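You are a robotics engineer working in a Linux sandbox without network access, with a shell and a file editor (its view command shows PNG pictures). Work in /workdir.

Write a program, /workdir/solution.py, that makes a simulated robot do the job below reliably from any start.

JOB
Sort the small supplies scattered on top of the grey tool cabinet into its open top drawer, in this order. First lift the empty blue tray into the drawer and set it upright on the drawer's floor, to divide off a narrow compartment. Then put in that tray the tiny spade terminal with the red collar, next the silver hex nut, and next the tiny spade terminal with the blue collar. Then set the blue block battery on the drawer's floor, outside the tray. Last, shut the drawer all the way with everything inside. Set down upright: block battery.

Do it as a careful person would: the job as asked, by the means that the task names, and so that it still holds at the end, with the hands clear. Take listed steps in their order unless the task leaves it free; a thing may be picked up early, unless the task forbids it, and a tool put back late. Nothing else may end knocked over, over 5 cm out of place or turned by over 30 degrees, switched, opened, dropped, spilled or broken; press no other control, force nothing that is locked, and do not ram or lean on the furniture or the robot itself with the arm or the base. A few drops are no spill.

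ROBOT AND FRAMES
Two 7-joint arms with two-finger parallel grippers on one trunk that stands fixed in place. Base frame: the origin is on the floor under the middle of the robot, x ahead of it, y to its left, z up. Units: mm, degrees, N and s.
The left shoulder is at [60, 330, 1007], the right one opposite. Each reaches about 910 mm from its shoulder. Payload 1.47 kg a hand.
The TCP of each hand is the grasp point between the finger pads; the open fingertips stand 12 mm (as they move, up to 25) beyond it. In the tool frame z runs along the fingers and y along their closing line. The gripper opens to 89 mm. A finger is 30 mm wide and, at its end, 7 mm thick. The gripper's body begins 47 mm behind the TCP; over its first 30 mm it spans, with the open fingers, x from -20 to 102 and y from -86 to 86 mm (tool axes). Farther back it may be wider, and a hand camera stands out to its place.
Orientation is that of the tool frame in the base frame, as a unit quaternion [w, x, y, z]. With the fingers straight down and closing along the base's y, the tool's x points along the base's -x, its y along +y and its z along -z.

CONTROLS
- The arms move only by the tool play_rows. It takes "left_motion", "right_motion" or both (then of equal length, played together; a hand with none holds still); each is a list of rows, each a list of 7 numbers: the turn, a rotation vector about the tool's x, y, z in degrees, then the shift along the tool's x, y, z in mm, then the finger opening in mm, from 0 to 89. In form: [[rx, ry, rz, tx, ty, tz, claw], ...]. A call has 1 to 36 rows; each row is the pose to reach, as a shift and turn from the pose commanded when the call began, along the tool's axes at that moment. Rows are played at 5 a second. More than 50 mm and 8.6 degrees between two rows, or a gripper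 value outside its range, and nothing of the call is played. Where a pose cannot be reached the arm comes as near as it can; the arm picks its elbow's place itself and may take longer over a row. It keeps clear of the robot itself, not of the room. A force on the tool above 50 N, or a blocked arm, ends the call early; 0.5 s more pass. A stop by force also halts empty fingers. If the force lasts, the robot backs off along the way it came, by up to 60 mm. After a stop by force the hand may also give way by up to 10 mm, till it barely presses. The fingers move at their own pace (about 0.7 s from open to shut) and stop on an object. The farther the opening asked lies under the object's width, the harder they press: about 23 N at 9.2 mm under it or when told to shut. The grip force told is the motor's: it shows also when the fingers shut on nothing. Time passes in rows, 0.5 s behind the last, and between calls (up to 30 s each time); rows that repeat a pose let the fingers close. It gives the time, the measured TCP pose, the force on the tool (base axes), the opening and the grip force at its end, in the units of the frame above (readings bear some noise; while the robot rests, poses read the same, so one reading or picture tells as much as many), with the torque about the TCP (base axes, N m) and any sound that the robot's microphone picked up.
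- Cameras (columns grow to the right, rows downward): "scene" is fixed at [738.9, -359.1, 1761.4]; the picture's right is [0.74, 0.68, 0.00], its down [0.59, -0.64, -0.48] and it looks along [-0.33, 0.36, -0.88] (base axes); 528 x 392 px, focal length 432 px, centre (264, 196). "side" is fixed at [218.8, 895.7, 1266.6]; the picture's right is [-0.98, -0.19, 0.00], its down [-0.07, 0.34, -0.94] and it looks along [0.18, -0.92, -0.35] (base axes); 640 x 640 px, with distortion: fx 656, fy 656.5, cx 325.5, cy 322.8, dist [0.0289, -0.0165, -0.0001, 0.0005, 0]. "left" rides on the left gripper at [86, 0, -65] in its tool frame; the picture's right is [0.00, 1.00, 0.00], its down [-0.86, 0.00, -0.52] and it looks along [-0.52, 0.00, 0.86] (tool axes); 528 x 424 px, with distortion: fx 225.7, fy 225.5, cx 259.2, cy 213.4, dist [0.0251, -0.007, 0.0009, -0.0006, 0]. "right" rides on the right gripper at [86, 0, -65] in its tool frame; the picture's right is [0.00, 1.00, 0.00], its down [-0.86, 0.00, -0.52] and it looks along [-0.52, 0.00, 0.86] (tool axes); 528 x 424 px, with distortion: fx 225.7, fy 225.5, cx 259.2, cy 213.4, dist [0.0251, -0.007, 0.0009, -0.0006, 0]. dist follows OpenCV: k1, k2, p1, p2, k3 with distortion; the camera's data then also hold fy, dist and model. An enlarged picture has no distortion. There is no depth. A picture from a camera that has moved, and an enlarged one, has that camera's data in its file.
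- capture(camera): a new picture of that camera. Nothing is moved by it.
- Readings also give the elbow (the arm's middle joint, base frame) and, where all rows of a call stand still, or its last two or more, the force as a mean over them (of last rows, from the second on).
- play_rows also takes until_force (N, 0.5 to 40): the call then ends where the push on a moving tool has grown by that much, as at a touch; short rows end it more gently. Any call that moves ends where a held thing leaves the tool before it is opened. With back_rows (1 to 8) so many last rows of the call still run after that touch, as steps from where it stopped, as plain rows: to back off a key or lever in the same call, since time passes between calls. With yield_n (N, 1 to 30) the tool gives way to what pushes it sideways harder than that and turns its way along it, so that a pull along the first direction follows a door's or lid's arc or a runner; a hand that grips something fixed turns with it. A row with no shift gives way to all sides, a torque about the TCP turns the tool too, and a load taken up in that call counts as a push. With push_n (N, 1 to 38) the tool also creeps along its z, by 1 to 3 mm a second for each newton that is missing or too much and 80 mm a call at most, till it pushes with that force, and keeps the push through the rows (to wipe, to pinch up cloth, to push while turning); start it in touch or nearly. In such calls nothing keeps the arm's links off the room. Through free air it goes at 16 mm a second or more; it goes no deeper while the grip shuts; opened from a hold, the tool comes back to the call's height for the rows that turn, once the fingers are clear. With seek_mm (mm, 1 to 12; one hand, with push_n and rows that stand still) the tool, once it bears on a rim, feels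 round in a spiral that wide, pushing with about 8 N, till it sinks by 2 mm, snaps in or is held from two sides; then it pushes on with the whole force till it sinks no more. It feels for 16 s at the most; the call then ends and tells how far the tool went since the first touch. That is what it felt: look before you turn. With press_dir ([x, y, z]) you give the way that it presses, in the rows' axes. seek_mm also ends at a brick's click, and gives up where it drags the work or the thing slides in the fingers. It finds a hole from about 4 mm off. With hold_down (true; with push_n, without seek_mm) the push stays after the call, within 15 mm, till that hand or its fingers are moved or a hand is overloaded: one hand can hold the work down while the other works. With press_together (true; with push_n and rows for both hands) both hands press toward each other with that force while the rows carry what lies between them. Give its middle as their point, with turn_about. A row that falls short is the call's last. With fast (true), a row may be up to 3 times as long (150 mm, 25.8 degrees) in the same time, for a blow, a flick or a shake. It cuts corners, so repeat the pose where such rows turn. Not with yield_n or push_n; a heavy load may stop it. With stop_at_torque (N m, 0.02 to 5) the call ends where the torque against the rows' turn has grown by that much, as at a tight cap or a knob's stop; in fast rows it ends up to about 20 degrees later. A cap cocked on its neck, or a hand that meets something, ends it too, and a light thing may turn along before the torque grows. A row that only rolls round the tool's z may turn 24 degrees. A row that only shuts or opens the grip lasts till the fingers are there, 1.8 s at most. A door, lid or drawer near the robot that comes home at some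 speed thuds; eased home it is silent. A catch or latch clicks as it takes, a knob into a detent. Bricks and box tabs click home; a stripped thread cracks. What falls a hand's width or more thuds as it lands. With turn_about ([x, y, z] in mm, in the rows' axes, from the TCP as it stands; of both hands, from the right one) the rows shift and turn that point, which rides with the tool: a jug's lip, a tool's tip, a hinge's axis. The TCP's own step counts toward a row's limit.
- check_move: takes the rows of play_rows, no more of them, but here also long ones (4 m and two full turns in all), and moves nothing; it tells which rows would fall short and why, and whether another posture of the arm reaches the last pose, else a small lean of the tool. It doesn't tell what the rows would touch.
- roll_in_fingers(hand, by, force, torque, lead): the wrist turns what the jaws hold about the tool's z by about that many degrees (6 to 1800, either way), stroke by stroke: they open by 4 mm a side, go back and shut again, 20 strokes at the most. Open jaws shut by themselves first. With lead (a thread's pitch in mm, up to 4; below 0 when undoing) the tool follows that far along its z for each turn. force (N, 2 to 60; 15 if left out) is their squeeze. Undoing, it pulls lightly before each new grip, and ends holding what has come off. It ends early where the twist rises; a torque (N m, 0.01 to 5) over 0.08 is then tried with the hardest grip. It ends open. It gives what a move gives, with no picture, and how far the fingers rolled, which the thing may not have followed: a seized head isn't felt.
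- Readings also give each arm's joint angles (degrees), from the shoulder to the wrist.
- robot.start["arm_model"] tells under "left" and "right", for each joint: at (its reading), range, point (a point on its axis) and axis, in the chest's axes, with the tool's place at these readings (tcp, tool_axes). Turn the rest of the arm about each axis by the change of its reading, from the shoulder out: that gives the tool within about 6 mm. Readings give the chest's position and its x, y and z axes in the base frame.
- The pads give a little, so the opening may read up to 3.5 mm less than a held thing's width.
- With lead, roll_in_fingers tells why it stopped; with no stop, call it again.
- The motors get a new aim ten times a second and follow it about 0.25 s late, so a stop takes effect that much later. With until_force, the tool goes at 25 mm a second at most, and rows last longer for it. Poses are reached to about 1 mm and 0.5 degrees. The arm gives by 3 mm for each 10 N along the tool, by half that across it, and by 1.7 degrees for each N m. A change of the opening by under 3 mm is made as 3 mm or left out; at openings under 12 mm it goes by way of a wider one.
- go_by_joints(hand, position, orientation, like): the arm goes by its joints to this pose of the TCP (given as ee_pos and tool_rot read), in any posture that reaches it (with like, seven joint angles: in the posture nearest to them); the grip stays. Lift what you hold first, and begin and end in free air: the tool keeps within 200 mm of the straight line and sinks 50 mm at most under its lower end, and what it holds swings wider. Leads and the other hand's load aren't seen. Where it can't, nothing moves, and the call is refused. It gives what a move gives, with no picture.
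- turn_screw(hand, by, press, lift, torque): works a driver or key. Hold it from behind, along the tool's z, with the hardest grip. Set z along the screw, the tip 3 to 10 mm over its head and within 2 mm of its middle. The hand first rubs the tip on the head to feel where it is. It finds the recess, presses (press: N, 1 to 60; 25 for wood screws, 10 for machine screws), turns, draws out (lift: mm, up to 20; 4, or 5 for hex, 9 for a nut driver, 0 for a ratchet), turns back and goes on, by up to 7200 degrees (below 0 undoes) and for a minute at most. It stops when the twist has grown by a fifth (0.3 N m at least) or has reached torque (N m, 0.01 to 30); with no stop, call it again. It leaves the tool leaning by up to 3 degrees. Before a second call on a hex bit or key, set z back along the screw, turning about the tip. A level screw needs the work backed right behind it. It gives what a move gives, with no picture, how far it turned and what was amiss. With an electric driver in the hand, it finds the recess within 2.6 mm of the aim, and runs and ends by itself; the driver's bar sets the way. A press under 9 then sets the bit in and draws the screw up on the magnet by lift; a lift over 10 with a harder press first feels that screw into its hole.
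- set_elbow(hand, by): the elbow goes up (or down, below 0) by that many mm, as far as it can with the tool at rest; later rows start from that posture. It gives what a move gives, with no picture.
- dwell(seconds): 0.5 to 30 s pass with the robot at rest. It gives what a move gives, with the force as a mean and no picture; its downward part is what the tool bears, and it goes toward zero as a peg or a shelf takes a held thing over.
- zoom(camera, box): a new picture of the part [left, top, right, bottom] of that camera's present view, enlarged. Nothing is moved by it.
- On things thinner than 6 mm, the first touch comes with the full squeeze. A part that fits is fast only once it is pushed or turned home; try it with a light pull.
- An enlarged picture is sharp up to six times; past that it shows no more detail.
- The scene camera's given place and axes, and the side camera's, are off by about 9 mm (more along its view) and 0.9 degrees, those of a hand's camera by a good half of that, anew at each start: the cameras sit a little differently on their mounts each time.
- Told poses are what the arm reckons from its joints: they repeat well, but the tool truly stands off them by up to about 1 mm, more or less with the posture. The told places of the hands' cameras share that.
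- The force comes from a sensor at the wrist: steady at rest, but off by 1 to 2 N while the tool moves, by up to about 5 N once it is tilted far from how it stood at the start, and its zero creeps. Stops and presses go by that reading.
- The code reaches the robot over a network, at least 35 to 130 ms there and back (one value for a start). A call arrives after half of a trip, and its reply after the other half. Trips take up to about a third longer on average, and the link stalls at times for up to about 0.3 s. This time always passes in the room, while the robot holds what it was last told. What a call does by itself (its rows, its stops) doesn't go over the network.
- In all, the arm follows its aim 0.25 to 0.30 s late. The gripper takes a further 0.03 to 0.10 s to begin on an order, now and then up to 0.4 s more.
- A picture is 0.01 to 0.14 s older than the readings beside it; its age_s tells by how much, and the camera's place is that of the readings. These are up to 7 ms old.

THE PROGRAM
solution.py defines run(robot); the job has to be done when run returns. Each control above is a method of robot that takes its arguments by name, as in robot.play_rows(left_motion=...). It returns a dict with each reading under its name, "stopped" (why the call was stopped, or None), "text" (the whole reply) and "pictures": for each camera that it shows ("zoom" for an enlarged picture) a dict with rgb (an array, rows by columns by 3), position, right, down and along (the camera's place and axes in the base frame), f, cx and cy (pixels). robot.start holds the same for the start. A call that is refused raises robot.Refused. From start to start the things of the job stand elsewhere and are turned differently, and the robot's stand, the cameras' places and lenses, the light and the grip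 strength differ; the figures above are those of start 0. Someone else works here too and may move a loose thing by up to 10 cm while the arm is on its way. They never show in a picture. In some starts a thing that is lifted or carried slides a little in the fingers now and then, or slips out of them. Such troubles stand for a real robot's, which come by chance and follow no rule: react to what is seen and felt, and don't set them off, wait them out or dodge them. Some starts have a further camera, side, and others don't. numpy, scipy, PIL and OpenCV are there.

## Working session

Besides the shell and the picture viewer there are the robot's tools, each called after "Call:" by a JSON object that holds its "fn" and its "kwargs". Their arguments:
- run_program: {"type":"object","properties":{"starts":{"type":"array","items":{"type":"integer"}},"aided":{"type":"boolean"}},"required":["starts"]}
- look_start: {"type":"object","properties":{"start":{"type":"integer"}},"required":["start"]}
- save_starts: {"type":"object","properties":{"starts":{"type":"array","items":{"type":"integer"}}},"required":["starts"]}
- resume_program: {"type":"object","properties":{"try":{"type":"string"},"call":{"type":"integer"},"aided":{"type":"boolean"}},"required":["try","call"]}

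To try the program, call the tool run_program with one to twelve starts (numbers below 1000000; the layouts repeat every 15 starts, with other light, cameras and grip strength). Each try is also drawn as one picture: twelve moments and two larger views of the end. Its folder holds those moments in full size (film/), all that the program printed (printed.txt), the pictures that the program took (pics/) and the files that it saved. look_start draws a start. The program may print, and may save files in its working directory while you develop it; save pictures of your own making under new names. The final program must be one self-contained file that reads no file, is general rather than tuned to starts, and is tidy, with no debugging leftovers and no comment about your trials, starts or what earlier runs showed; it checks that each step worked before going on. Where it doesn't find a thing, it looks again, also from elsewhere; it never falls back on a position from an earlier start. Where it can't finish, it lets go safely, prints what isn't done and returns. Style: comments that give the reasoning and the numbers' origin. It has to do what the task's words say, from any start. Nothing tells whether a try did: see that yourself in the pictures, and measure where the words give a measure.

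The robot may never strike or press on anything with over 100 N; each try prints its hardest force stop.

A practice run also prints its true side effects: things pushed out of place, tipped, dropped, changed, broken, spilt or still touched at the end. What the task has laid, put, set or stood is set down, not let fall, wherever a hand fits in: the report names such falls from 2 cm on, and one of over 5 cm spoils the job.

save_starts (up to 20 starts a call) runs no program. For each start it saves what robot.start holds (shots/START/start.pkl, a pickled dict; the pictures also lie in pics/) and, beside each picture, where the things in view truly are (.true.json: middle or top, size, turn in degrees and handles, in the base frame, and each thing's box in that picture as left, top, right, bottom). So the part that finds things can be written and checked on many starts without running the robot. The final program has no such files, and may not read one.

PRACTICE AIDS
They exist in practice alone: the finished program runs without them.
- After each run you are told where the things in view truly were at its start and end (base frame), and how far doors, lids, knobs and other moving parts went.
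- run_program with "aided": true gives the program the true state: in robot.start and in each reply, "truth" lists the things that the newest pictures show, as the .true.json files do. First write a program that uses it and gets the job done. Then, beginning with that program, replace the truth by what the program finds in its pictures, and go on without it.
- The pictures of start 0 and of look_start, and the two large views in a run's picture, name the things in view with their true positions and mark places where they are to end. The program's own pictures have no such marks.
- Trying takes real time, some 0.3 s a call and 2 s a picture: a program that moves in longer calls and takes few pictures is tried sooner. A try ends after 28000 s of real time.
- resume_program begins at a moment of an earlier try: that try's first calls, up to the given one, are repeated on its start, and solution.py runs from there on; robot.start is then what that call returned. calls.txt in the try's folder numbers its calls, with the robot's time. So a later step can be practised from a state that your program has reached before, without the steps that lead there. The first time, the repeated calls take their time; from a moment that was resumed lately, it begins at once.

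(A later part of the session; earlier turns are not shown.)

```bash
cd /workdir && sed -n 1,400p src/p6_job.py
```

```text
# ---------------------------------------------------------------------------
# Ways to take hold
# ---------------------------------------------------------------------------
@dataclass
class Grasp:
    pose: Pose
    opening: float      # on the way down
    cost: float


def sine(degrees):
    return abs(np.sin(np.radians(degrees)))


def small_grasps(kind, thing):
    """The fingertips go right down to the ground.  A tilt, to reach far or past a wall, lifts them
    off it at the part: that gap has to stay well under a blade's 2.5 mm."""
    if kind == "nut":       # the pads turn it onto its flats
        turns = [(yaw, 0) for yaw in range(0, 360, 15)]
    else:
        turns = [(thing.yaw + side + skew, skew) for side in (0, 180)
                 for skew in (0, -10, 10, -20, 20, -32, 32, -45, 45, -60, 60, -75, 75, 90)]
    for (yaw, skew), pitch, roll, slide in product(turns, (0, 3, -3, 6, -6, 10, -10, 16, -16, 24, -24),
                                                   (0, 3, -3, 6, -6), (0, -6, 6, -11, 11)):
        gap = (15 + np.sign(pitch) * slide) * sine(pitch) + 15 * sine(roll)
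        if gap > (3.0 if kind == "nut" else 2.0):
            continue
        # The part's width as the fingers meet it, and 7 mm of play on each side.
        opening = round(25 if kind == "nut" else 14 + 22 * sine(skew) + 7 * sine(90 - skew))
        aim = thing.middle
        if (pitch or slide) and kind != "nut":
            aim = aim + 6 * heading(thing.yaw)      # the blade's edges hold where the round collar would slip
        pose = Pose.putting([slide, 0, tip_length(opening)], aim, yaw, pitch, roll)
        yield Grasp(pose.tips_at(thing.z + 0.3, opening), opening,
                    (0.12 + 0.02 * abs(slide)) * abs(skew) + 4 * gap + 0.2 * abs(pitch) + 0.25 * abs(slide))


def tray_grasps(thing):
    """The tray is wider than the hand opens, so a wall is pinched: best a long one, near its middle."""
    for side, slide, flip, pitch, roll in product((0, 90, 180, 270), (0, -12, 12, -25, 25), (0, 180),
                                                  (0, 6, -6, 12, -12, 20, -20), (0, 8, -8, 16, -16)):
        along, outward = heading(thing.yaw + side), heading(thing.yaw + side + 90)
        wall = thing.middle + outward * (TRAY[0 if side % 180 else 1] - TRAY_WALL) / 2 + slide * along
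        pose = Pose.putting([0, 0, tip_length(22)], wall, thing.yaw + side + flip, pitch, roll)
        # Pinching rolls the tray with the hand: that may lift its far side, but not press it down.
        if roll == 0 or pose.axes[:, 2] @ outward < 0:
            yield Grasp(pose.tips_at(thing.z + TRAY_FLOOR + 3, 22), 22,
                        (25 if side % 180 else 0) + 0.15 * abs(slide) + 0.5 * abs(pitch) + 0.6 * abs(roll))


def standing_grasps(thing):
    """The battery by its upper 28 mm, best across the thin way: the pads then hold it squarely."""
    for side, pitch in product((0, 90, 180, 270), (0, 6, -6, 12, -12, 18, -18, 24, -24, 30, 36)):
        opening = round(thing.size[0 if side % 180 else 1] + 24)
        pose = Pose.putting([0, 0, tip_length(opening) - 10], thing.middle, thing.yaw + side, pitch)
        yield Grasp(pose.tips_at(thing.z + 17, opening), opening, (5 if side % 180 else 0) + 0.3 * abs(pitch))


def leaning_grasps(thing):
    """A hand that leans toward a lying battery's snaps stands it up by tipping over a quarter turn.
    At both ends of that turn the camera has to stay off the ground, so it may dip by 42 degrees at most."""
    for pitch, play in product((55, 48, -35, -28), (22, 12)):
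        opening = round(thing.size[1] + play)
        aim = thing.middle + 0.2 * abs(pitch) * heading(thing.yaw)
        pose = Pose.putting([0, 0, tip_length(opening)], aim, thing.yaw + 180 * (pitch > 0), pitch)
        yield Grasp(pose.tips_at(thing.z + 1.5, opening), opening, 0.1 * (55 - abs(pitch)) + 0.4 * (22 - play))


def lying_grasps(thing):
    """Where the hand can't lean so, any hold will do to take the battery to a place where it can."""
    yield from leaning_grasps(thing)
    for side, skew, pitch, slide, play in product((0, 90, 180, 270), (0, -15, 15, -30, 30),
                                                  (0, 10, -10, 20, -20, -30), (0, -12, 12), (18, 9)):
        # Its width as the fingers meet it; the snaps add 3 mm to the case.
        opening = round(np.abs(heading(side + skew + 90)[:2]) @ (thing.size[:2] + [3, 0]) + play)
        pose = Pose.putting([slide, 0, tip_length(opening)], thing.middle, thing.yaw + side + skew, pitch)
        yield Grasp(pose.tips_at(thing.z + 1.5, opening), opening,
                    40 + (6 if side % 180 else 0) + 0.3 * (abs(skew) + abs(pitch) + abs(slide)) + 0.4 * (18 - play))


def grasps_for(kind, thing):
    if kind in SMALL_PARTS:
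        return small_grasps(kind, thing)
    if kind == "tray":
        return tray_grasps(thing)
    return lying_grasps(thing) if thing.toppled else standing_grasps(thing)


def rakes(thing, relief):
    """Ways to shift a thing that can't be grasped where it lies: the closed fingers come down
    right behind it, or else on it, and draw it along.  Gives (pose, direction, cost)."""
    tip = tip_length(0)
    ends = edge_points((-15, -7, tip - 9), (15, 7, tip), 1)
    leans = [(0, 0), *(lean * np.array(way) for lean in (10, 18, 26, 34) for way in ((1, 0), (-1, 0), (0, 1), (0, -1)))]
    # A terminal is pressed on its collar, which may come anywhere under the fingers' end (30 x 14 mm).
    # Pressing on a tall thing would tip it.
    top = thing.xy - (thing.size[0] - thing.size[1]) / 2.5 * heading(thing.yaw)[:2]
    spots = [(x, y, tip) for x, y in product((0, -7, 7, -13, 13), (0, -6, 6)) if thing.size[2] < 10]
    for yaw, (pitch, roll) in product(range(0, 360, 15), leans):
        pose = Pose(np.zeros(3), yaw, pitch, roll).tips_at(thing.z + 1, 0)
        points = pose.world(ends) - thing.z * UP
        edge = points[points[:, 2] < 1.1].mean(0)   # the lowest
        pushing = points[points[:, 2] < 4] - edge
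        pressing = [(top - spot[:2], 12 + 0.3 * np.linalg.norm(spot - edge) + 2 * spot[2])
                    for spot in pose.world(np.reshape(spots, (-1, 3))) - thing.z * UP if spot[2] < 5.5]
        pressing = sorted((item for item in pressing if relief.hand_room(pose, 0, item[0]) >= 1), key=lambda item: item[1])
        for side in (0, 90, 180, 270):
            way, width = heading(yaw + side), np.ptp(pushing @ heading(yaw + side + 90))
            ahead = (pushing @ way).max() + np.abs(heading(yaw + side - thing.yaw)[:2]) @ thing.size[:2] / 2 + 2
            for xy, cost in [(thing.xy - (edge + ahead * way)[:2], 0.3 * (30 - width)), *pressing[:2]]:
                yield pose.moved([*xy, 0]), way, cost + 0.2 * abs(pitch + roll)


@dataclass
class Hold:
    """A thing in the hand: how it lay and was taken, and its middle and axes in the tool frame."""
    kind: str
    thing: Thing
    grasp: Grasp
    middle: np.ndarray
    axes: np.ndarray

    def setting(self, target):
        """The hand's pose that makes the thing lie as the target does."""
        axes = target.axes @ self.axes.T
        return Pose.of(target.middle - axes @ self.middle, axes)


# ---------------------------------------------------------------------------
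# The job
# ---------------------------------------------------------------------------
SMALL_PARTS = ("red terminal", "nut", "blue terminal")
ORDER = ("tray", *SMALL_PARTS, "battery")
CARRY_HEIGHT = TOP + 48 + 22 + 25   # of the TCP: the battery's height, air, and the fingers
SURVEY_SHIFTS = (0.0, -30.0, 25.0)  # a survey that is repeated looks from a little elsewhere
# A sighting from close by has to score this much.
SURE = {"tray": -0.8, "battery": -0.6, "red terminal": 0.5, "blue terminal": 0.55, "nut": 0.6}


class Job:
    def __init__(self, robot):
        self.arms = {name: Arm(robot, name) for name in SIDE}
        self.busy = None        # the arm that is out of its parking place
        self.cabinet = self.grid = None
        self.tools = None       # their heights over the grid
        self.top_views = []
        self.last_place = {}    # kind -> where to look first
        self.placed = {}        # kind -> Thing, as it was seen lying in the drawer
        self.failed = []        # poses at which a grasp or a setting down went wrong
        self.clearings = []     # places of the top that things were taken from, and so are known to be free
        self.missed = None      # where the last look from beside the fingers showed nothing
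        self.hold = None

    # -- getting about -------------------------------------------------------
    def park(self):
        """The busy arm goes high up before its own shoulder, out of the other arm's way."""
        arm = self.busy
        if arm:
            self.rise(arm)
            outward = 6.0 if arm.name == "right" else 10.0
            arm.move(Pose(arm.shoulder + 370 * heading(outward) + 290 * UP, outward), opening=89)
            arm.straighten()
            self.busy = None

    def use(self, arm):
        if self.busy is not arm:
            self.park()
        self.busy = arm
        self.rise(arm)
        return arm

    def rise(self, arm):
        """Straight up till the hand is over everything."""
        pose = arm.pose
        if pose.position[2] < CARRY_HEIGHT - 2:
            arm.move(arm.drawn_in(pose.at_height(CARRY_HEIGHT)), speed=120)

    def lower(self, arm, goal):
        """Go where there should be room, ready to stop at a touch."""
        for _ in range(2):      # a moving wrist's force reading is noisy: a stop counts when it repeats
            if not arm.feel(goal, 4.0):
                return
        raise Mishap("the hand met something on its way down")

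    def fingers_at(self, u):
        """The closed fingers, 18 mm down beside the drawer's front, with their narrow edge toward it."""
        return Pose.putting([0, 0, tip_length(0)], self.cabinet.world(u, 0.0, PANEL_TOP - 18), self.cabinet.yaw)

    def view_from(self, arm, eye, yaw, pitch=CAMERA_LEAN):
        arm.move(Pose.putting(CAMERA, np.array(eye, float), yaw, pitch), opening=89)
        return arm.look()

    def view_over(self, arm, place, aside=0.0):
        """Look down on a place of the top or the drawer, with the wrist turned little."""
        self.use(arm)
        u, v = self.cabinet.local(place.xy)
        if place.z < TOP:   # from over the middle of the opening; from its front, to see under the top
            u = np.clip(-100 - 2 * max(u + 20, 0), self.cabinet.panel + 25, 0)
        eye = self.cabinet.world(u, v + aside, TOP + 210)
        poses = [arm.unwound(Pose.putting(CAMERA, eye, arm.azimuth(eye) + twist, pitch))
                 for pitch in (CAMERA_LEAN, 22, 14) for twist in (0, 30, -30, 60, -60, 90, -90, 120, -120)]
        poses = [pose for pose in poses if arm.can_take(pose)]
        poses.append(arm.drawn_in(Pose.putting(CAMERA, eye, arm.azimuth(eye), CAMERA_LEAN + 10)))
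        pose = next(filter(arm.can_go, poses), None)
        if pose is None:
            raise Mishap(f"the {arm.name} hand can't look there")
        arm.move(pose, opening=89)
        return arm.look()

    # -- the lie of the land ---------------------------------------------------
    def survey_top(self, shift):
        """Three overlapping views by each hand of the space before it, with the wrist turned
        differently for each.  From 280 mm up a view spans 650 x 400 mm."""
        views = {}
        for name in sorted(SIDE, key=lambda name: self.arms[name] is not self.busy):
            arm, side = self.use(self.arms[name]), SIDE[name]
            y = 50 + side * (190 - abs(shift))
            views[name] = [self.view_from(arm, (540 + shift, y, TOP + 280), -90 * side),
                           self.view_from(arm, (700 + shift, y - 20 * side, TOP + 280), 0),
                           self.view_from(arm, (600 + shift, y, TOP + 230), 55 * side, 12)]
        self.top_views = views["left"] + views["right"]
        return views

    def get_bearings(self, attempt):
        """Calibrate the hand cameras; find the cabinet, its drawer and the tools in it."""
        agreeing = [calibrate(views) for views in self.survey_top(SURVEY_SHIFTS[attempt]).values()]
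        cabinet = self.cabinet = find_cabinet(self.top_views)
        if min(agreeing) < 40 or cabinet is None:
            raise Mishap("the cabinet's top wasn't made out")
        # Three views take in all of the drawer's open part.  The left arm has room to fold for them.
        left = self.use(self.arms["left"])
        views = [self.view_from(left, cabinet.world(-90.0, v, TOP + 200), cabinet.yaw - 90) for v in (170, 0, -170)]
        refine_front(views, cabinet)
        cabinet.panel = find_panel(views, cabinet)
        if cabinet.panel is None:
            raise Mishap("the open drawer wasn't made out")
        x, y = cabinet.origin
        self.grid = Grid(x - 340, x + 540, y - 440, y + 440, 2.0)
        self.tools = drawer_clutter(views, cabinet, self.grid)
        # The wall is 500 mm from the cabinet's middle; the elbow's housing takes 60 of them.
        self.arms["right"].least_elbow_y = y - 500 + 60 + 15
        self.park()
        return True

    def relief(self, without, under_top=False):
        """The furniture, the tools in the drawer, and what has been put there."""
        cabinet, xy = self.cabinet, self.grid.xy
        floor = np.maximum(self.tools, FLOOR)
        for kind, thing in self.placed.items():
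            if kind != without and not (without == "tray" and kind in SMALL_PARTS):
                floor[thing.covers(xy, 0.5)] = thing.z + thing.size[2]
                if kind == "tray":
                    floor[thing.covers(xy, -TRAY_WALL - 0.5)] = FLOOR + TRAY_FLOOR
        u, v = cabinet.local(xy)
        heights = np.zeros(self.grid.shape)
        wide = np.abs(v) < CABINET_WIDTH / 2
        heights[wide & (u > cabinet.panel - PANEL_THICK - HANDLE_OUT) & (u <= 0)] = PANEL_TOP
        heights[wide & (u > 0) & (u < CABINET_DEPTH)] = RIM_TOP
        heights[cabinet.on_mat(xy)] = TOP
        # Tools more than 100 mm under the top were never in sight.
        beneath = np.where(cabinet.in_drawer(xy, beyond=cabinet.panel + 280), floor, heights)
        return Relief(self.grid, np.where(cabinet.in_drawer(xy), floor, heights), beneath if under_top else None)

    # -- finding ---------------------------------------------------------------
    def ground(self, view, z, margin=0.0):
        """A test of which points are bare mat, or bare drawer floor in that view's sight."""
        if z == TOP:
            return lambda xy: self.cabinet.on_mat(xy, margin)
        tools = Relief(self.grid, np.minimum(self.tools, FLOOR))
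        return lambda xy: self.cabinet.floor_in_sight(view, xy, margin) & (tools.room(np.zeros((1, 3)), shifts=xy) > -3)

    def sightings(self, kind):
        """Places where the survey's views show that thing, the best agreed first."""
        x, y = self.cabinet.origin
        grid = Grid(x - 30, x + 490, y - 370, y + 370, 1.0)
        seen = [thing for view in self.top_views for thing in find(kind, view, grid, TOP, self.cabinet.on_mat)]
        near = 5.0 if kind in SMALL_PARTS else 15.0

        def support(thing):
            return sum(np.exp(3 * other.score) for other in (thing, *seen)
                       if np.linalg.norm(other.xy - thing.xy) < near)

        places = []
        for thing in sorted(seen, key=support, reverse=True):
            if all(np.linalg.norm(thing.xy - other.xy) > 20 for other in places):
                places.append(thing)
        return places

    def sight(self, kind, arm, view, guess, within):
        """The thing as the present view, enlarged, shows it near the guess; or None."""
        radius = within + {"tray": 90, "battery": 45}.get(kind, 24)
        close = arm.look_closely(view, np.array([*guess.xy, guess.z]), radius)
        grid = Grid.around(guess.xy, radius + 10, 0.25 if radius < 40 else 0.5)
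        found = []
        for z in {guess.z} if within < 50 else (TOP, FLOOR + TRAY_FLOOR * (kind in SMALL_PARTS)):
            # Parts of the tools can pass for the small things, but none for the tray.
            likely = self.cabinet.in_drawer if kind == "tray" and z < TOP else self.ground(view, z)
            found += find(kind, close, grid, z, lambda xy: np.linalg.norm(xy - guess.xy) < within and likely(xy))
        thing = max(found, key=lambda thing: thing.score, default=None)
        return thing if thing and thing.score > SURE[kind] else None

    def follow_tray(self, arm, view):
        """Bring the tray's place in the drawer up to date, if this view shows it.  True if it has moved."""
        before = self.placed["tray"]
        now = self.sight("tray", arm, view, before, 110) or before
        shift = np.linalg.norm(now.xy - before.xy) + abs(wrap(now.yaw - before.yaw, 180))
        # A corner alone fits a tray that is turned either way, so a big change has to fit clearly better.
        if shift > 10 and overlap(view, now) < overlap(view, before) + 0.08:
            return False
        self.placed["tray"] = now
        return shift > 7

    def guesses(self, kind):
        """Where to look, the likeliest first.  When the old pictures are used up, new ones are taken."""
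        if kind in self.last_place:
            yield from [self.last_place[kind]] * 2
        else:
            yield from self.sightings(kind)[:2]
        for shift in SURVEY_SHIFTS[1:]:
            if kind in self.last_place:     # it has been in the hand, so it may lie in the drawer
                # Each look searches 120 mm round its place, so these cover the floor to well under the top.
                places = [self.cabinet.world(u, v) for u in (self.cabinet.panel + 75, 5.0) for v in (-210, -70, 70, 210)]
                places.sort(key=lambda xy: np.linalg.norm(xy - self.last_place[kind].xy))
                yield from (Thing(xy, FLOOR, 0.0, NUT) for xy in places)
            self.survey_top(shift)
            yield from self.sightings(kind)[:3]

    def arm_for(self, place):
        """On the top, the nearer arm.  Over the drawer, the left one, which has room for its elbow."""
        if place.z < TOP:
            return self.arms["left"]
        return min(self.arms.values(), key=lambda arm: arm.distance(place.xy))

    def locate(self, kind):
        """The thing as seen from above, and that view."""
        # Glare or a finger may hide it from one place and not from another.
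        for guess, aside in zip(self.guesses(kind), cycle((0.0, 60.0, -60.0))):
            arm = self.arm_for(guess)
            view = self.view_over(arm, guess, aside)
            thing = self.sight(kind, arm, view, guess, 15)
            # It may have bounced or been moved by up to 10 cm; then this very view shows it.
            nearby = None if thing else self.sight(kind, arm, view, guess, 120)
            if nearby:
                arm = self.arm_for(nearby)
                view = self.view_over(arm, nearby, aside / 2)
                thing = self.sight(kind, arm, view, nearby, 15)
            if not thing:
                continue
            if thing.z < TOP and kind != "tray":
                self.follow_tray(arm, view)
                thing.z = FLOOR + TRAY_FLOOR * bool(self.placed["tray"].covers(thing.xy, -TRAY_WALL))
            self.last_place[kind] = thing
            return thing, view
        raise GiveUp(f"the {kind} wasn't found")

    def is_stowed(self, kind, thing):
        if kind in SMALL_PARTS:
            return thing.z == FLOOR + TRAY_FLOOR
        # Resting on the floor alone: not on a tool or on the tray's wall.
        return thing.z == FLOOR and not thing.toppled and self.relief(kind).room(thing.sole()) > -2

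    # -- picking up --------------------------------------------------------------
    def stigma(self, pose):
        """What it costs to try again a pose that has failed."""
        return 12 * sum(np.linalg.norm(pose.position - other.position) < 7 and abs(wrap(pose.yaw - other.yaw)) < 8
                        for other in self.failed)

    def approach(self, arm, grasp, thing):
        """The way down: from carrying height to a last look, to just over the thing, to the grasp."""
        clear = grasp.pose.moved((min(thing.size[2], 28) + 2) * UP)
        return [arm.drawn_in(clear.at_height(CARRY_HEIGHT)), arm.drawn_in(clear.moved(25 * UP)), clear, grasp.pose]

    def plan_grasp(self, kind, arm, thing, view):
        """The best grasp that this arm can make, or None."""
        grid = Grid.around(thing.xy, 130, 1.0)
        marks, _ = sharp_things(view, grid, thing.z, self.ground(view, thing.z, 4.0)(grid.xy), 0.07)
        # Seen from above, a thing's top spreads beyond its foot.
        marks &= ~thing.covers(grid.xy, {"tray": 12, "battery": 8}.get(kind, 4))
        neighbours, relief = Relief(grid, np.where(marks, thing.z + 45, 0.0)), self.relief(kind)
        best = None
        for grasp in sorted(grasps_for(kind, thing), key=lambda grasp: grasp.cost):
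            if best and grasp.cost > best.cost:
                break
            pose = grasp.pose = arm.unwound(grasp.pose)
            room = relief.hand_room(pose, grasp.opening) if arm.can_take(pose) else 0
            if room < 0.5:
                continue
            # The furniture is certain; a mark in the picture may be only a shadow.
            crowding = np.clip(7 - neighbours.hand_room(pose, grasp.opening), 0, 12)
            grasp.cost += (2.0 * max(6 - room, 0) + 1.2 * crowding
                           + 0.01 * abs(pose.yaw - arm.azimuth(pose.position)) + self.stigma(pose))
            if best is None or grasp.cost < best.cost:
                way = self.approach(arm, grasp, thing)
                if arm.can_take(way[2]) and arm.can_go(*way):
                    best = grasp
        return best

    def choose_grasp(self, kind, thing, view):
```

```bash
cd /workdir && sed -n 400,780p src/p6_job.py
```

```text
    def choose_grasp(self, kind, thing, view):
        """An arm and its grasp, if any: the arm that has just looked, unless the other can do clearly better."""
        choices = []
        for arm in sorted(self.arms.values(), key=lambda arm: arm is not self.busy):
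            grasp = self.plan_grasp(kind, arm, thing, view)
            if grasp:
                choices.append((grasp.cost + 4 * len(choices), arm, grasp))
                if grasp.cost < 6:
                    break
        return min(choices, key=lambda choice: choice[0], default=(0, None, None))[1:]

    def confirm(self, thing, seen):
        """A thing may have been moved while the hand was on its way.  But a tall neighbour can also
        hide it from beside the fingers: that is so if it was missed before and still lies there."""
        if not seen and (self.missed is None or np.linalg.norm(thing.xy - self.missed) > 3):
            self.missed = thing.xy
            raise Mishap("it is no longer where it was seen")

    def pick_up(self, kind, thing, arm, grasp):
        above, hover, clear, pose = self.approach(self.use(arm), grasp, thing)
        self.failed.append(pose)
        arm.move(above, opening=grasp.opening)
        self.lower(arm, hover)
        again = self.sight(kind, arm, arm.look(), thing, 8)
        self.confirm(thing, again is not None)
        # The arm's own reckoning of its height can be 3 mm out, so the ground is found by touch.
        if kind in SMALL_PARTS:
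            pose = pose.moved([*((again or thing).xy - thing.xy), 0])
            self.lower(arm, pose.moved(7 * UP))
            if not arm.feel(pose.moved(-7 * UP), 2.5, speed=8):
                raise Mishap("the fingertips didn't meet the ground")
            # The tips draw back a little as they shut; the arm's give keeps them on the ground.
            arm.move(arm.pose.moved(-(0.8 + 7 * sine(pose.roll)) * UP))
        else:
            self.lower(arm, clear)
            if arm.feel(pose, 4.0, speed=15):
                arm.move(arm.pose.moved(2 * UP))
            self.confirm(thing, overlap(arm.look(), thing) > (0.6 if kind == "tray" else 0.45))
        arm.grip(0)
        middle = (thing.middle - pose.position) @ pose.axes
        if kind == "tray":      # the pinch has laid its wall flat between the fingers
            pose = replace(pose, roll=0.0)
            middle = (thing.middle - pose.position) @ pose.axes
            to_wall = min((TRAY[:2] - TRAY_WALL) / 2, key=lambda half: abs(half - abs(middle[1])))
            middle[1] = np.sign(middle[1]) * to_wall
        self.hold = Hold(kind, thing, grasp, middle, pose.axes.T @ thing.axes)
        arm.move(clear, hover, speed=60)
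        self.check_hold(arm)
        self.failed.pop()
        if thing.z == TOP:
            self.clearings.append(thing.xy)

    def is_holding(self, arm):
        if self.hold is None:
            return False
        # The tray's wall is 3 mm thick, a terminal's blade 7 wide.
        return arm.width > (12 if self.hold.kind == "battery" else 1.0)

    def check_hold(self, arm):
        if not self.is_holding(arm):
            raise Mishap("it isn't in the fingers")

    # -- getting at what has fallen into the drawer ----------------------------------
    def draw_out(self):
        """Open the drawer wider, by pushing on its front from inside.  False if there is no room for that."""
        cabinet, inward = self.cabinet, heading(self.cabinet.yaw)
        # The arms' columns are 100 mm thick, and the pull keeps 15 mm from them.
        column = max(cabinet.local(arm.shoulder)[0] for arm in self.arms.values()) + 50
        travel = cabinet.panel - PANEL_THICK - HANDLE_OUT - 15 - column
        if travel < 15:
            return False
        arm, start = self.use(self.arms["left"]), self.fingers_at(cabinet.panel + 15 + 12)
        arm.move(start.at_height(CARRY_HEIGHT), opening=6)
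        self.lower(arm, start)
        arm.feel(start.moved(-(12 + travel) * inward), 15.0)
        arm.move(arm.pose.moved(12 * inward), speed=50)
        self.rise(arm)
        panel = find_panel([self.view_from(arm, cabinet.world(-110.0, 0.0, TOP + 200), cabinet.yaw - 90)], cabinet)
        if panel is None or not 5 < cabinet.panel - panel < travel + 10:
            raise GiveUp("the drawer didn't come out as far as it was pushed")
        # Everything in it has come along.
        shift, cabinet.panel = (panel - cabinet.panel) * inward[:2], panel
        self.tools = np.roll(self.tools, np.round(shift / self.grid.cell).astype(int), (0, 1))
        for things in (self.placed, self.last_place):
            things.update({kind: replace(thing, xy=thing.xy + shift) for kind, thing in things.items() if thing.z < TOP})
        return True

    def plan_rake(self, kind, thing):
        """The arm, start pose and stroke that bring the thing to where an upright hand has more room; or None."""
        from_above, sideways = self.relief(kind), self.relief(kind, under_top=True)
        lengths, over = np.arange(0.0, 125.0, 4), (thing.size[2] + 4) * UP
        upright = [Pose(np.array([*thing.xy, 0]), yaw).tips_at(thing.z + 0.3, 36) for yaw in range(0, 360, 30)]

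        @lru_cache(maxsize=None)
        def gains(way):
            """How much room is won by each length of stroke; none from where the thing would run into something."""
            shifts = np.outer(lengths, way)
            room = np.minimum(np.max([from_above.hand_room(pose, 36, shifts) for pose in upright], axis=0), 10)
            free = sideways.room(thing.sole(), shifts=shifts)
            return (room - room[0]) * np.logical_and.accumulate(free > min(free[0], 0) - 1)

        ranked = []
        for pose, way, cost in rakes(thing, sideways):
            gain, shifts = gains(tuple(way[:2].round(6))), np.outer(lengths, way[:2])
            if gain.max() < 4 or sideways.hand_room(pose, 0) < 1:
                continue
            # The hand comes down at the stroke's end and goes in over the thing.
            room = np.minimum.accumulate(np.minimum(*(sideways.hand_room(pose.moved(rise), 0, shifts)
                                                      for rise in (0 * UP, over))))
            room = np.minimum(room, from_above.hand_room(pose, 0, shifts))
            merits = np.where((room >= 1) & (gain >= 4), gain + np.minimum(room, 5) - 0.04 * lengths, -np.inf)
            if np.isfinite(merits.max()):
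                ranked.append((merits.max() - cost - self.stigma(pose), pose, lengths[merits.argmax()] * way))
        ranked.sort(key=lambda item: -item[0])
        for (_, pose, stroke), arm in product(ranked[:150], self.arms.values()):
            start = arm.unwound(pose)
            end = start.moved(stroke)
            if arm.can_take(start) and arm.can_go(arm.drawn_in(end.at_height(CARRY_HEIGHT)), end, start):
                return arm, start, stroke
        return None

    def rake(self, kind, thing):
        """Draw the thing to a better place.  False if no stroke would help."""
        plan = self.plan_rake(kind, thing)
        if plan is None:
            return False
        arm, start, stroke = plan
        over = start.moved((thing.size[2] + 4) * UP)
        self.failed.append(start)
        self.use(arm).move(arm.drawn_in(over.moved(stroke).at_height(CARRY_HEIGHT)), opening=0)
        self.lower(arm, over.moved(stroke))
        self.lower(arm, over)
        if not arm.feel(start.moved(-7 * UP), 2.5, speed=8):
            raise Mishap("the fingertips didn't meet the ground")
        touch = arm.pose
        # 0.4 mm of the arm's give are about 1.5 N: enough to draw a part by friction, too little to move the drawer.
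        arm.move(touch.moved(-0.4 * UP))
        arm.feel(touch.moved(stroke - 0.4 * UP), 5.0, speed=20)
        self.last_place[kind] = replace(thing, xy=thing.xy + (arm.pose.position - touch.position)[:2])
        # A tool may have stopped the stroke early; the way up is free only at its end.
        self.lower(arm, replace(over, position=np.array([*arm.pose.position[:2], over.position[2]])))
        self.lower(arm, over.moved(stroke))
        return True

    def make_room(self, kind, thing):
        """True if something was done to make the thing easier to grasp."""
        # An upright hand reaches the floor up to 60 mm from the top's edge, and the tray takes up the front.
        at_the_back = self.cabinet.local(thing.xy)[0] > -80
        return (at_the_back and self.draw_out()) or (kind != "tray" and self.rake(kind, thing))

    # -- setting down --------------------------------------------------------------
    def best_setting(self, arm, options, spots, aim=None):
        """Options are (the hand's pose, the thing, a cost) for a spot at the origin.  Of all options at
        all spots, the one with the most room round hand and thing, near the aim, that the arm can go to."""
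        relief, opening, ranked = self.relief(self.hold.kind), self.release_opening(arm), []
        for pose, target, cost in options:
            rooms = relief.room(target.sole(), shifts=spots)
            free = spots[rooms > 1]
            rooms = np.minimum(rooms[rooms > 1], relief.hand_room(pose, opening, free))
            if self.hold.kind == "tray":
                # Later the hand has to come down inside it, with a finger's room before the far wall.
                later = Pose(np.array([0, 0, FLOOR + 30]), self.cabinet.yaw + 90)
                inner = np.outer(TRAY[1] / 2 - 25 - rooms, heading(self.cabinet.yaw)[:2])
                rooms = np.minimum(rooms, relief.hand_room(later.moved(20 * UP), 19, free + inner))
            # Room beyond 22 mm counts less; it only helps to get at a thing that has toppled.
            merits = np.minimum(rooms, 11 + rooms / 2) - cost
            if aim is not None:
                merits -= 0.4 * np.linalg.norm(free - aim, axis=1)
            for k in np.argsort(-merits)[:400]:
                if rooms[k] > 1:
                    there = arm.unwound(pose.moved([*free[k], 0]))
                    ranked.append((merits[k] - self.stigma(there), there, replace(target, xy=free[k])))
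        ranked.sort(key=lambda item: -item[0])
        within_reach = (item[1:] for item in ranked if arm.can_take(item[1].moved(15 * UP)))
        for pose, target in islice(within_reach, 120):
            if arm.can_go(arm.drawn_in(pose.at_height(CARRY_HEIGHT)), pose):
                return pose, target
        return None

    def release_opening(self, arm):
        return round(arm.width + (18 if self.hold.kind == "battery" else 10))

    def plan_setting(self, arm):
        """The hand's pose for putting down what it holds, and how the thing then lies."""
        hold, cabinet, origin = self.hold, self.cabinet, np.zeros(2)
        if hold.kind in SMALL_PARTS:
            tray, opening = self.placed["tray"], self.release_opening(arm)
            spots = tray.xy + Grid(-48, 48, -28, 28, 2.0).xy.reshape(-1, 2) @ turn("z", tray.yaw)[:2, :2].T
            options = []
            for side, pitch in product((0, 90, 180, 270), (0, 12, -12, 24, -24)):
                pose = Pose.putting(hold.middle, np.zeros(3), cabinet.yaw + side, pitch)
                options.append((pose.tips_at(FLOOR + TRAY_FLOOR + 0.5, opening),
                                Thing(origin, FLOOR + TRAY_FLOOR, pose.yaw, TERMINAL), 0.3 * abs(pitch)))
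            # In a row, a finger's width apart, so that the last one still finds room.
            slot = tray.xy + 32 * (SMALL_PARTS.index(hold.kind) - 1) * heading(tray.yaw)[:2]
            return self.best_setting(arm, options, spots, slot)
        plan = None
        if not hold.thing.toppled:
            spots = cabinet.world(*np.meshgrid(np.arange(cabinet.panel + 30, -30, 2.0), np.arange(-260.0, 261, 4)))
            spots = spots.reshape(-1, 2)
            if hold.kind == "battery":
                spots = spots[~self.placed["tray"].covers(spots, 25)]
            targets = [Thing(origin, FLOOR, cabinet.yaw + side, hold.thing.size) for side in (0, 90, 180, 270)]
            plan = self.best_setting(arm, [(hold.setting(target), target, 0.0) for target in targets], spots)
        if plan is None and hold.kind == "battery":
            # By way of the top: stood up if this hold allows it, else laid so that it can be stood up.
            # Both arms reach the middle of the top's front part.
            spots = np.array(self.clearings)
            middle = min(spots, key=lambda xy: np.linalg.norm(xy - cabinet.world(130.0, 0.0)))
            targets = [Thing(origin, TOP, yaw, BATTERY) for yaw in range(0, 360, 20)]
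            plan = self.best_setting(arm, [(hold.setting(target), target, 0.0) for target in targets], spots, middle)
            if plan is None:
                self.failed.append(hold.grasp.pose)
                targets = [replace(target, size=hold.thing.size) for target in targets]
                plan = self.best_setting(arm, [(hold.setting(target), target, -3 * self.ways_to_lean(target, middle))
                                               for target in targets], spots, middle)
        return plan

    def ways_to_lean(self, battery, xy):
        """How many leaning grasps the arms could make if the battery lay there."""
        poses = [(arm, arm.unwound(grasp.pose)) for arm in self.arms.values()
                 for grasp in islice(leaning_grasps(replace(battery, xy=xy)), 0, None, 2)]
        return sum(arm.can_take(pose) and arm.can_go(pose.at_height(CARRY_HEIGHT), pose) for arm, pose in poses)

    def let_go(self, arm, pose):
        """Lower what is held till it bears, open, and draw the fingers clear."""
        self.lower(arm, pose.moved(22 * UP))
        if self.hold.kind in SMALL_PARTS:
            # These can't bear the push that the wrist needs to feel them: a blade twists and wedges in
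            # the fingertips.  So they are freed just over the ground, by what the arm's reckoning may be out.
            arm.feel(pose.moved(3.5 * UP), 2.5, speed=15)
        else:
            # It bears early if it has slid in the fingers; so an early touch counts when it repeats.
            for _ in range(2):
                if not arm.feel(pose.moved(-12 * UP), 4.0, speed=10):
                    raise Mishap("nothing was felt under it")
                if arm.pose.position[2] < pose.position[2] + 5:
                    break
        self.open_hand(arm)

    def open_hand(self, arm):
        opening, self.hold = self.release_opening(arm), None
        arm.grip(opening)
        arm.move(arm.drawn_in(arm.pose.moved(35 * UP)), speed=50)

    def way_in(self, arm, goal):
        """The legs to a pose over the drawer.  A small part that falls among the tools can't be
        got back, so it is taken over the top's edge where the floor below is clearest."""
        if self.hold.kind in SMALL_PARTS and self.hold.thing.z == TOP:
            cabinet, across = self.cabinet, np.arange(-200.0, 200.0, 5)
            below = self.relief("tray", under_top=True).room(UP[None] * (FLOOR + 1), shifts=cabinet.world(-10.0, across))
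            v = across[np.argmax(np.minimum(below, 70) - 0.1 * np.abs(across - cabinet.local(goal.position)[1]))]
            crossing = replace(arm.pose.toward(goal, 0.5), position=cabinet.world(40.0, v, CARRY_HEIGHT))
            if arm.can_go(crossing, goal):
                return crossing, goal
        return (goal,)

    def set_down(self, arm):
        kind = self.hold.kind
        self.rise(arm)
        for attempt in range(3):
            plan = self.plan_setting(arm)
            if plan is None:
                self.failed.append(self.hold.grasp.pose)
                raise Mishap("this hold fits nowhere")
            pose, target = plan
            above = arm.drawn_in(pose.at_height(CARRY_HEIGHT))
            arm.move(*([above] if attempt else self.way_in(arm, above)), speed=150)
            self.check_hold(arm)
            if kind == "tray" or target.z == TOP or not self.follow_tray(arm, arm.look()):
                break
        self.failed.append(pose)
        self.last_place[kind] = target
        self.let_go(arm, pose)
        self.failed.pop()

    def stow(self, kind):
        """True if a look shows the thing where it belongs; else it is taken there."""
        self.placed.pop(kind, None)
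        thing, view = self.locate(kind)
        if self.is_stowed(kind, thing):
            self.placed[kind] = thing
            return True
        arm, grasp = self.choose_grasp(kind, thing, view)
        # A grasp that is cramped, or much tilted or askew, is the last resort.
        if thing.z < TOP and (grasp is None or grasp.cost > (60 if thing.toppled else 16)) and self.make_room(kind, thing):
            return False
        if grasp is None:
            raise GiveUp(f"no hand can get at the {kind}")
        self.pick_up(kind, thing, arm, grasp)
        self.set_down(arm)
        return False

    # -- shutting ------------------------------------------------------------------
    def shut_drawer(self):
        """Push on the pull with the closed fingers: steadily, lest the battery tip, and the last part slowly."""
        arm, cabinet = self.use(self.arms["left"]), self.cabinet

        def before_pull(panel, gap):
            # The fingers' edge (15 mm from their middle) bears on the pull's lip.
            return self.fingers_at(panel - PANEL_THICK - HANDLE_OUT - 15 - gap)

        start, home = before_pull(cabinet.panel, 12), before_pull(PANEL_THICK, 0)
        arm.move(start.at_height(CARRY_HEIGHT), opening=6)
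        self.lower(arm, start)
        # The drawer runs with about 5 N; its catch takes well under 18 N more.
        if not arm.feel(before_pull(PANEL_THICK, 25), 25.0):
            arm.feel(before_pull(PANEL_THICK, -12), 18.0, speed=10)
        short = (home.position - arm.pose.position) @ heading(cabinet.yaw)
        arm.move(arm.pose.moved(-15 * heading(cabinet.yaw)), speed=50)
        self.rise(arm)
        if abs(short) > 8:
            raise Mishap(f"it stopped {short:.0f} mm before the place where it is shut")
        if not looks_shut(self.view_from(arm, cabinet.world(-85.0, 0.0, TOP + 200), cabinet.yaw - 90), cabinet):
            raise Mishap("it didn't stay shut")
        return True

    # -- mishaps -------------------------------------------------------------------
    def recover(self):
        """Put back what is still held, or note where it left the hand; then get clear."""
        arm, hold = self.busy, self.hold
        if self.is_holding(arm):
            self.rise(arm)
            arm.move(arm.drawn_in(hold.grasp.pose.at_height(CARRY_HEIGHT)), speed=150)
            self.last_place[hold.kind] = hold.thing
            self.let_go(arm, hold.grasp.pose)
        elif hold:
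            xy = arm.pose.world(hold.middle)[:2]
            self.last_place[hold.kind] = replace(hold.thing, xy=xy, z=TOP if self.cabinet.local(xy)[0] > 0 else FLOOR)
            self.hold = None
        self.park()

    def persist(self, name, step, tries):
        """Repeat step(attempt) till it returns True, recovering after each mishap."""
        troubled = False
        for attempt in range(tries):
            try:
                if troubled:
                    self.recover()
                    troubled = False
                if step(attempt):
                    return
            except Mishap as mishap:
                print(f"{name}: {mishap}")
                troubled = True
        raise GiveUp(f"{name}: no success in {tries} tries")

    def stand_down(self):
        """End with empty hands, clear of everything."""
        with suppress(Mishap):
            self.recover()
        with suppress(Mishap):
            arm = self.busy
            # What couldn't be put back is set on whatever lies right under it.
            if self.is_holding(arm) and arm.feel(arm.pose.at_height(FLOOR), 4.0):
                self.open_hand(arm)
            self.park()


def run(robot):
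    job = Job(robot)
    try:
        job.persist("first look", job.get_bearings, len(SURVEY_SHIFTS))
        for kind in ORDER:
            job.persist(kind, lambda _: job.stow(kind), 14)
            job.park()
        # Nothing can be mended in a shut drawer, so each thing is looked at once more.
        for kind in ORDER:
            job.persist(kind, lambda _: job.stow(kind), 6)
        job.park()
        job.persist("drawer", lambda _: job.shut_drawer(), 3)
        print("Done: everything is in the drawer, and the drawer is shut.")
    except (GiveUp, Mishap) as reason:
        left = [f"the {kind} isn't put away" for kind in ORDER if kind not in job.placed]
        print(f"Not done ({reason}):", ", ".join([*left, "the drawer isn't shut"]))
    job.stand_down()
```

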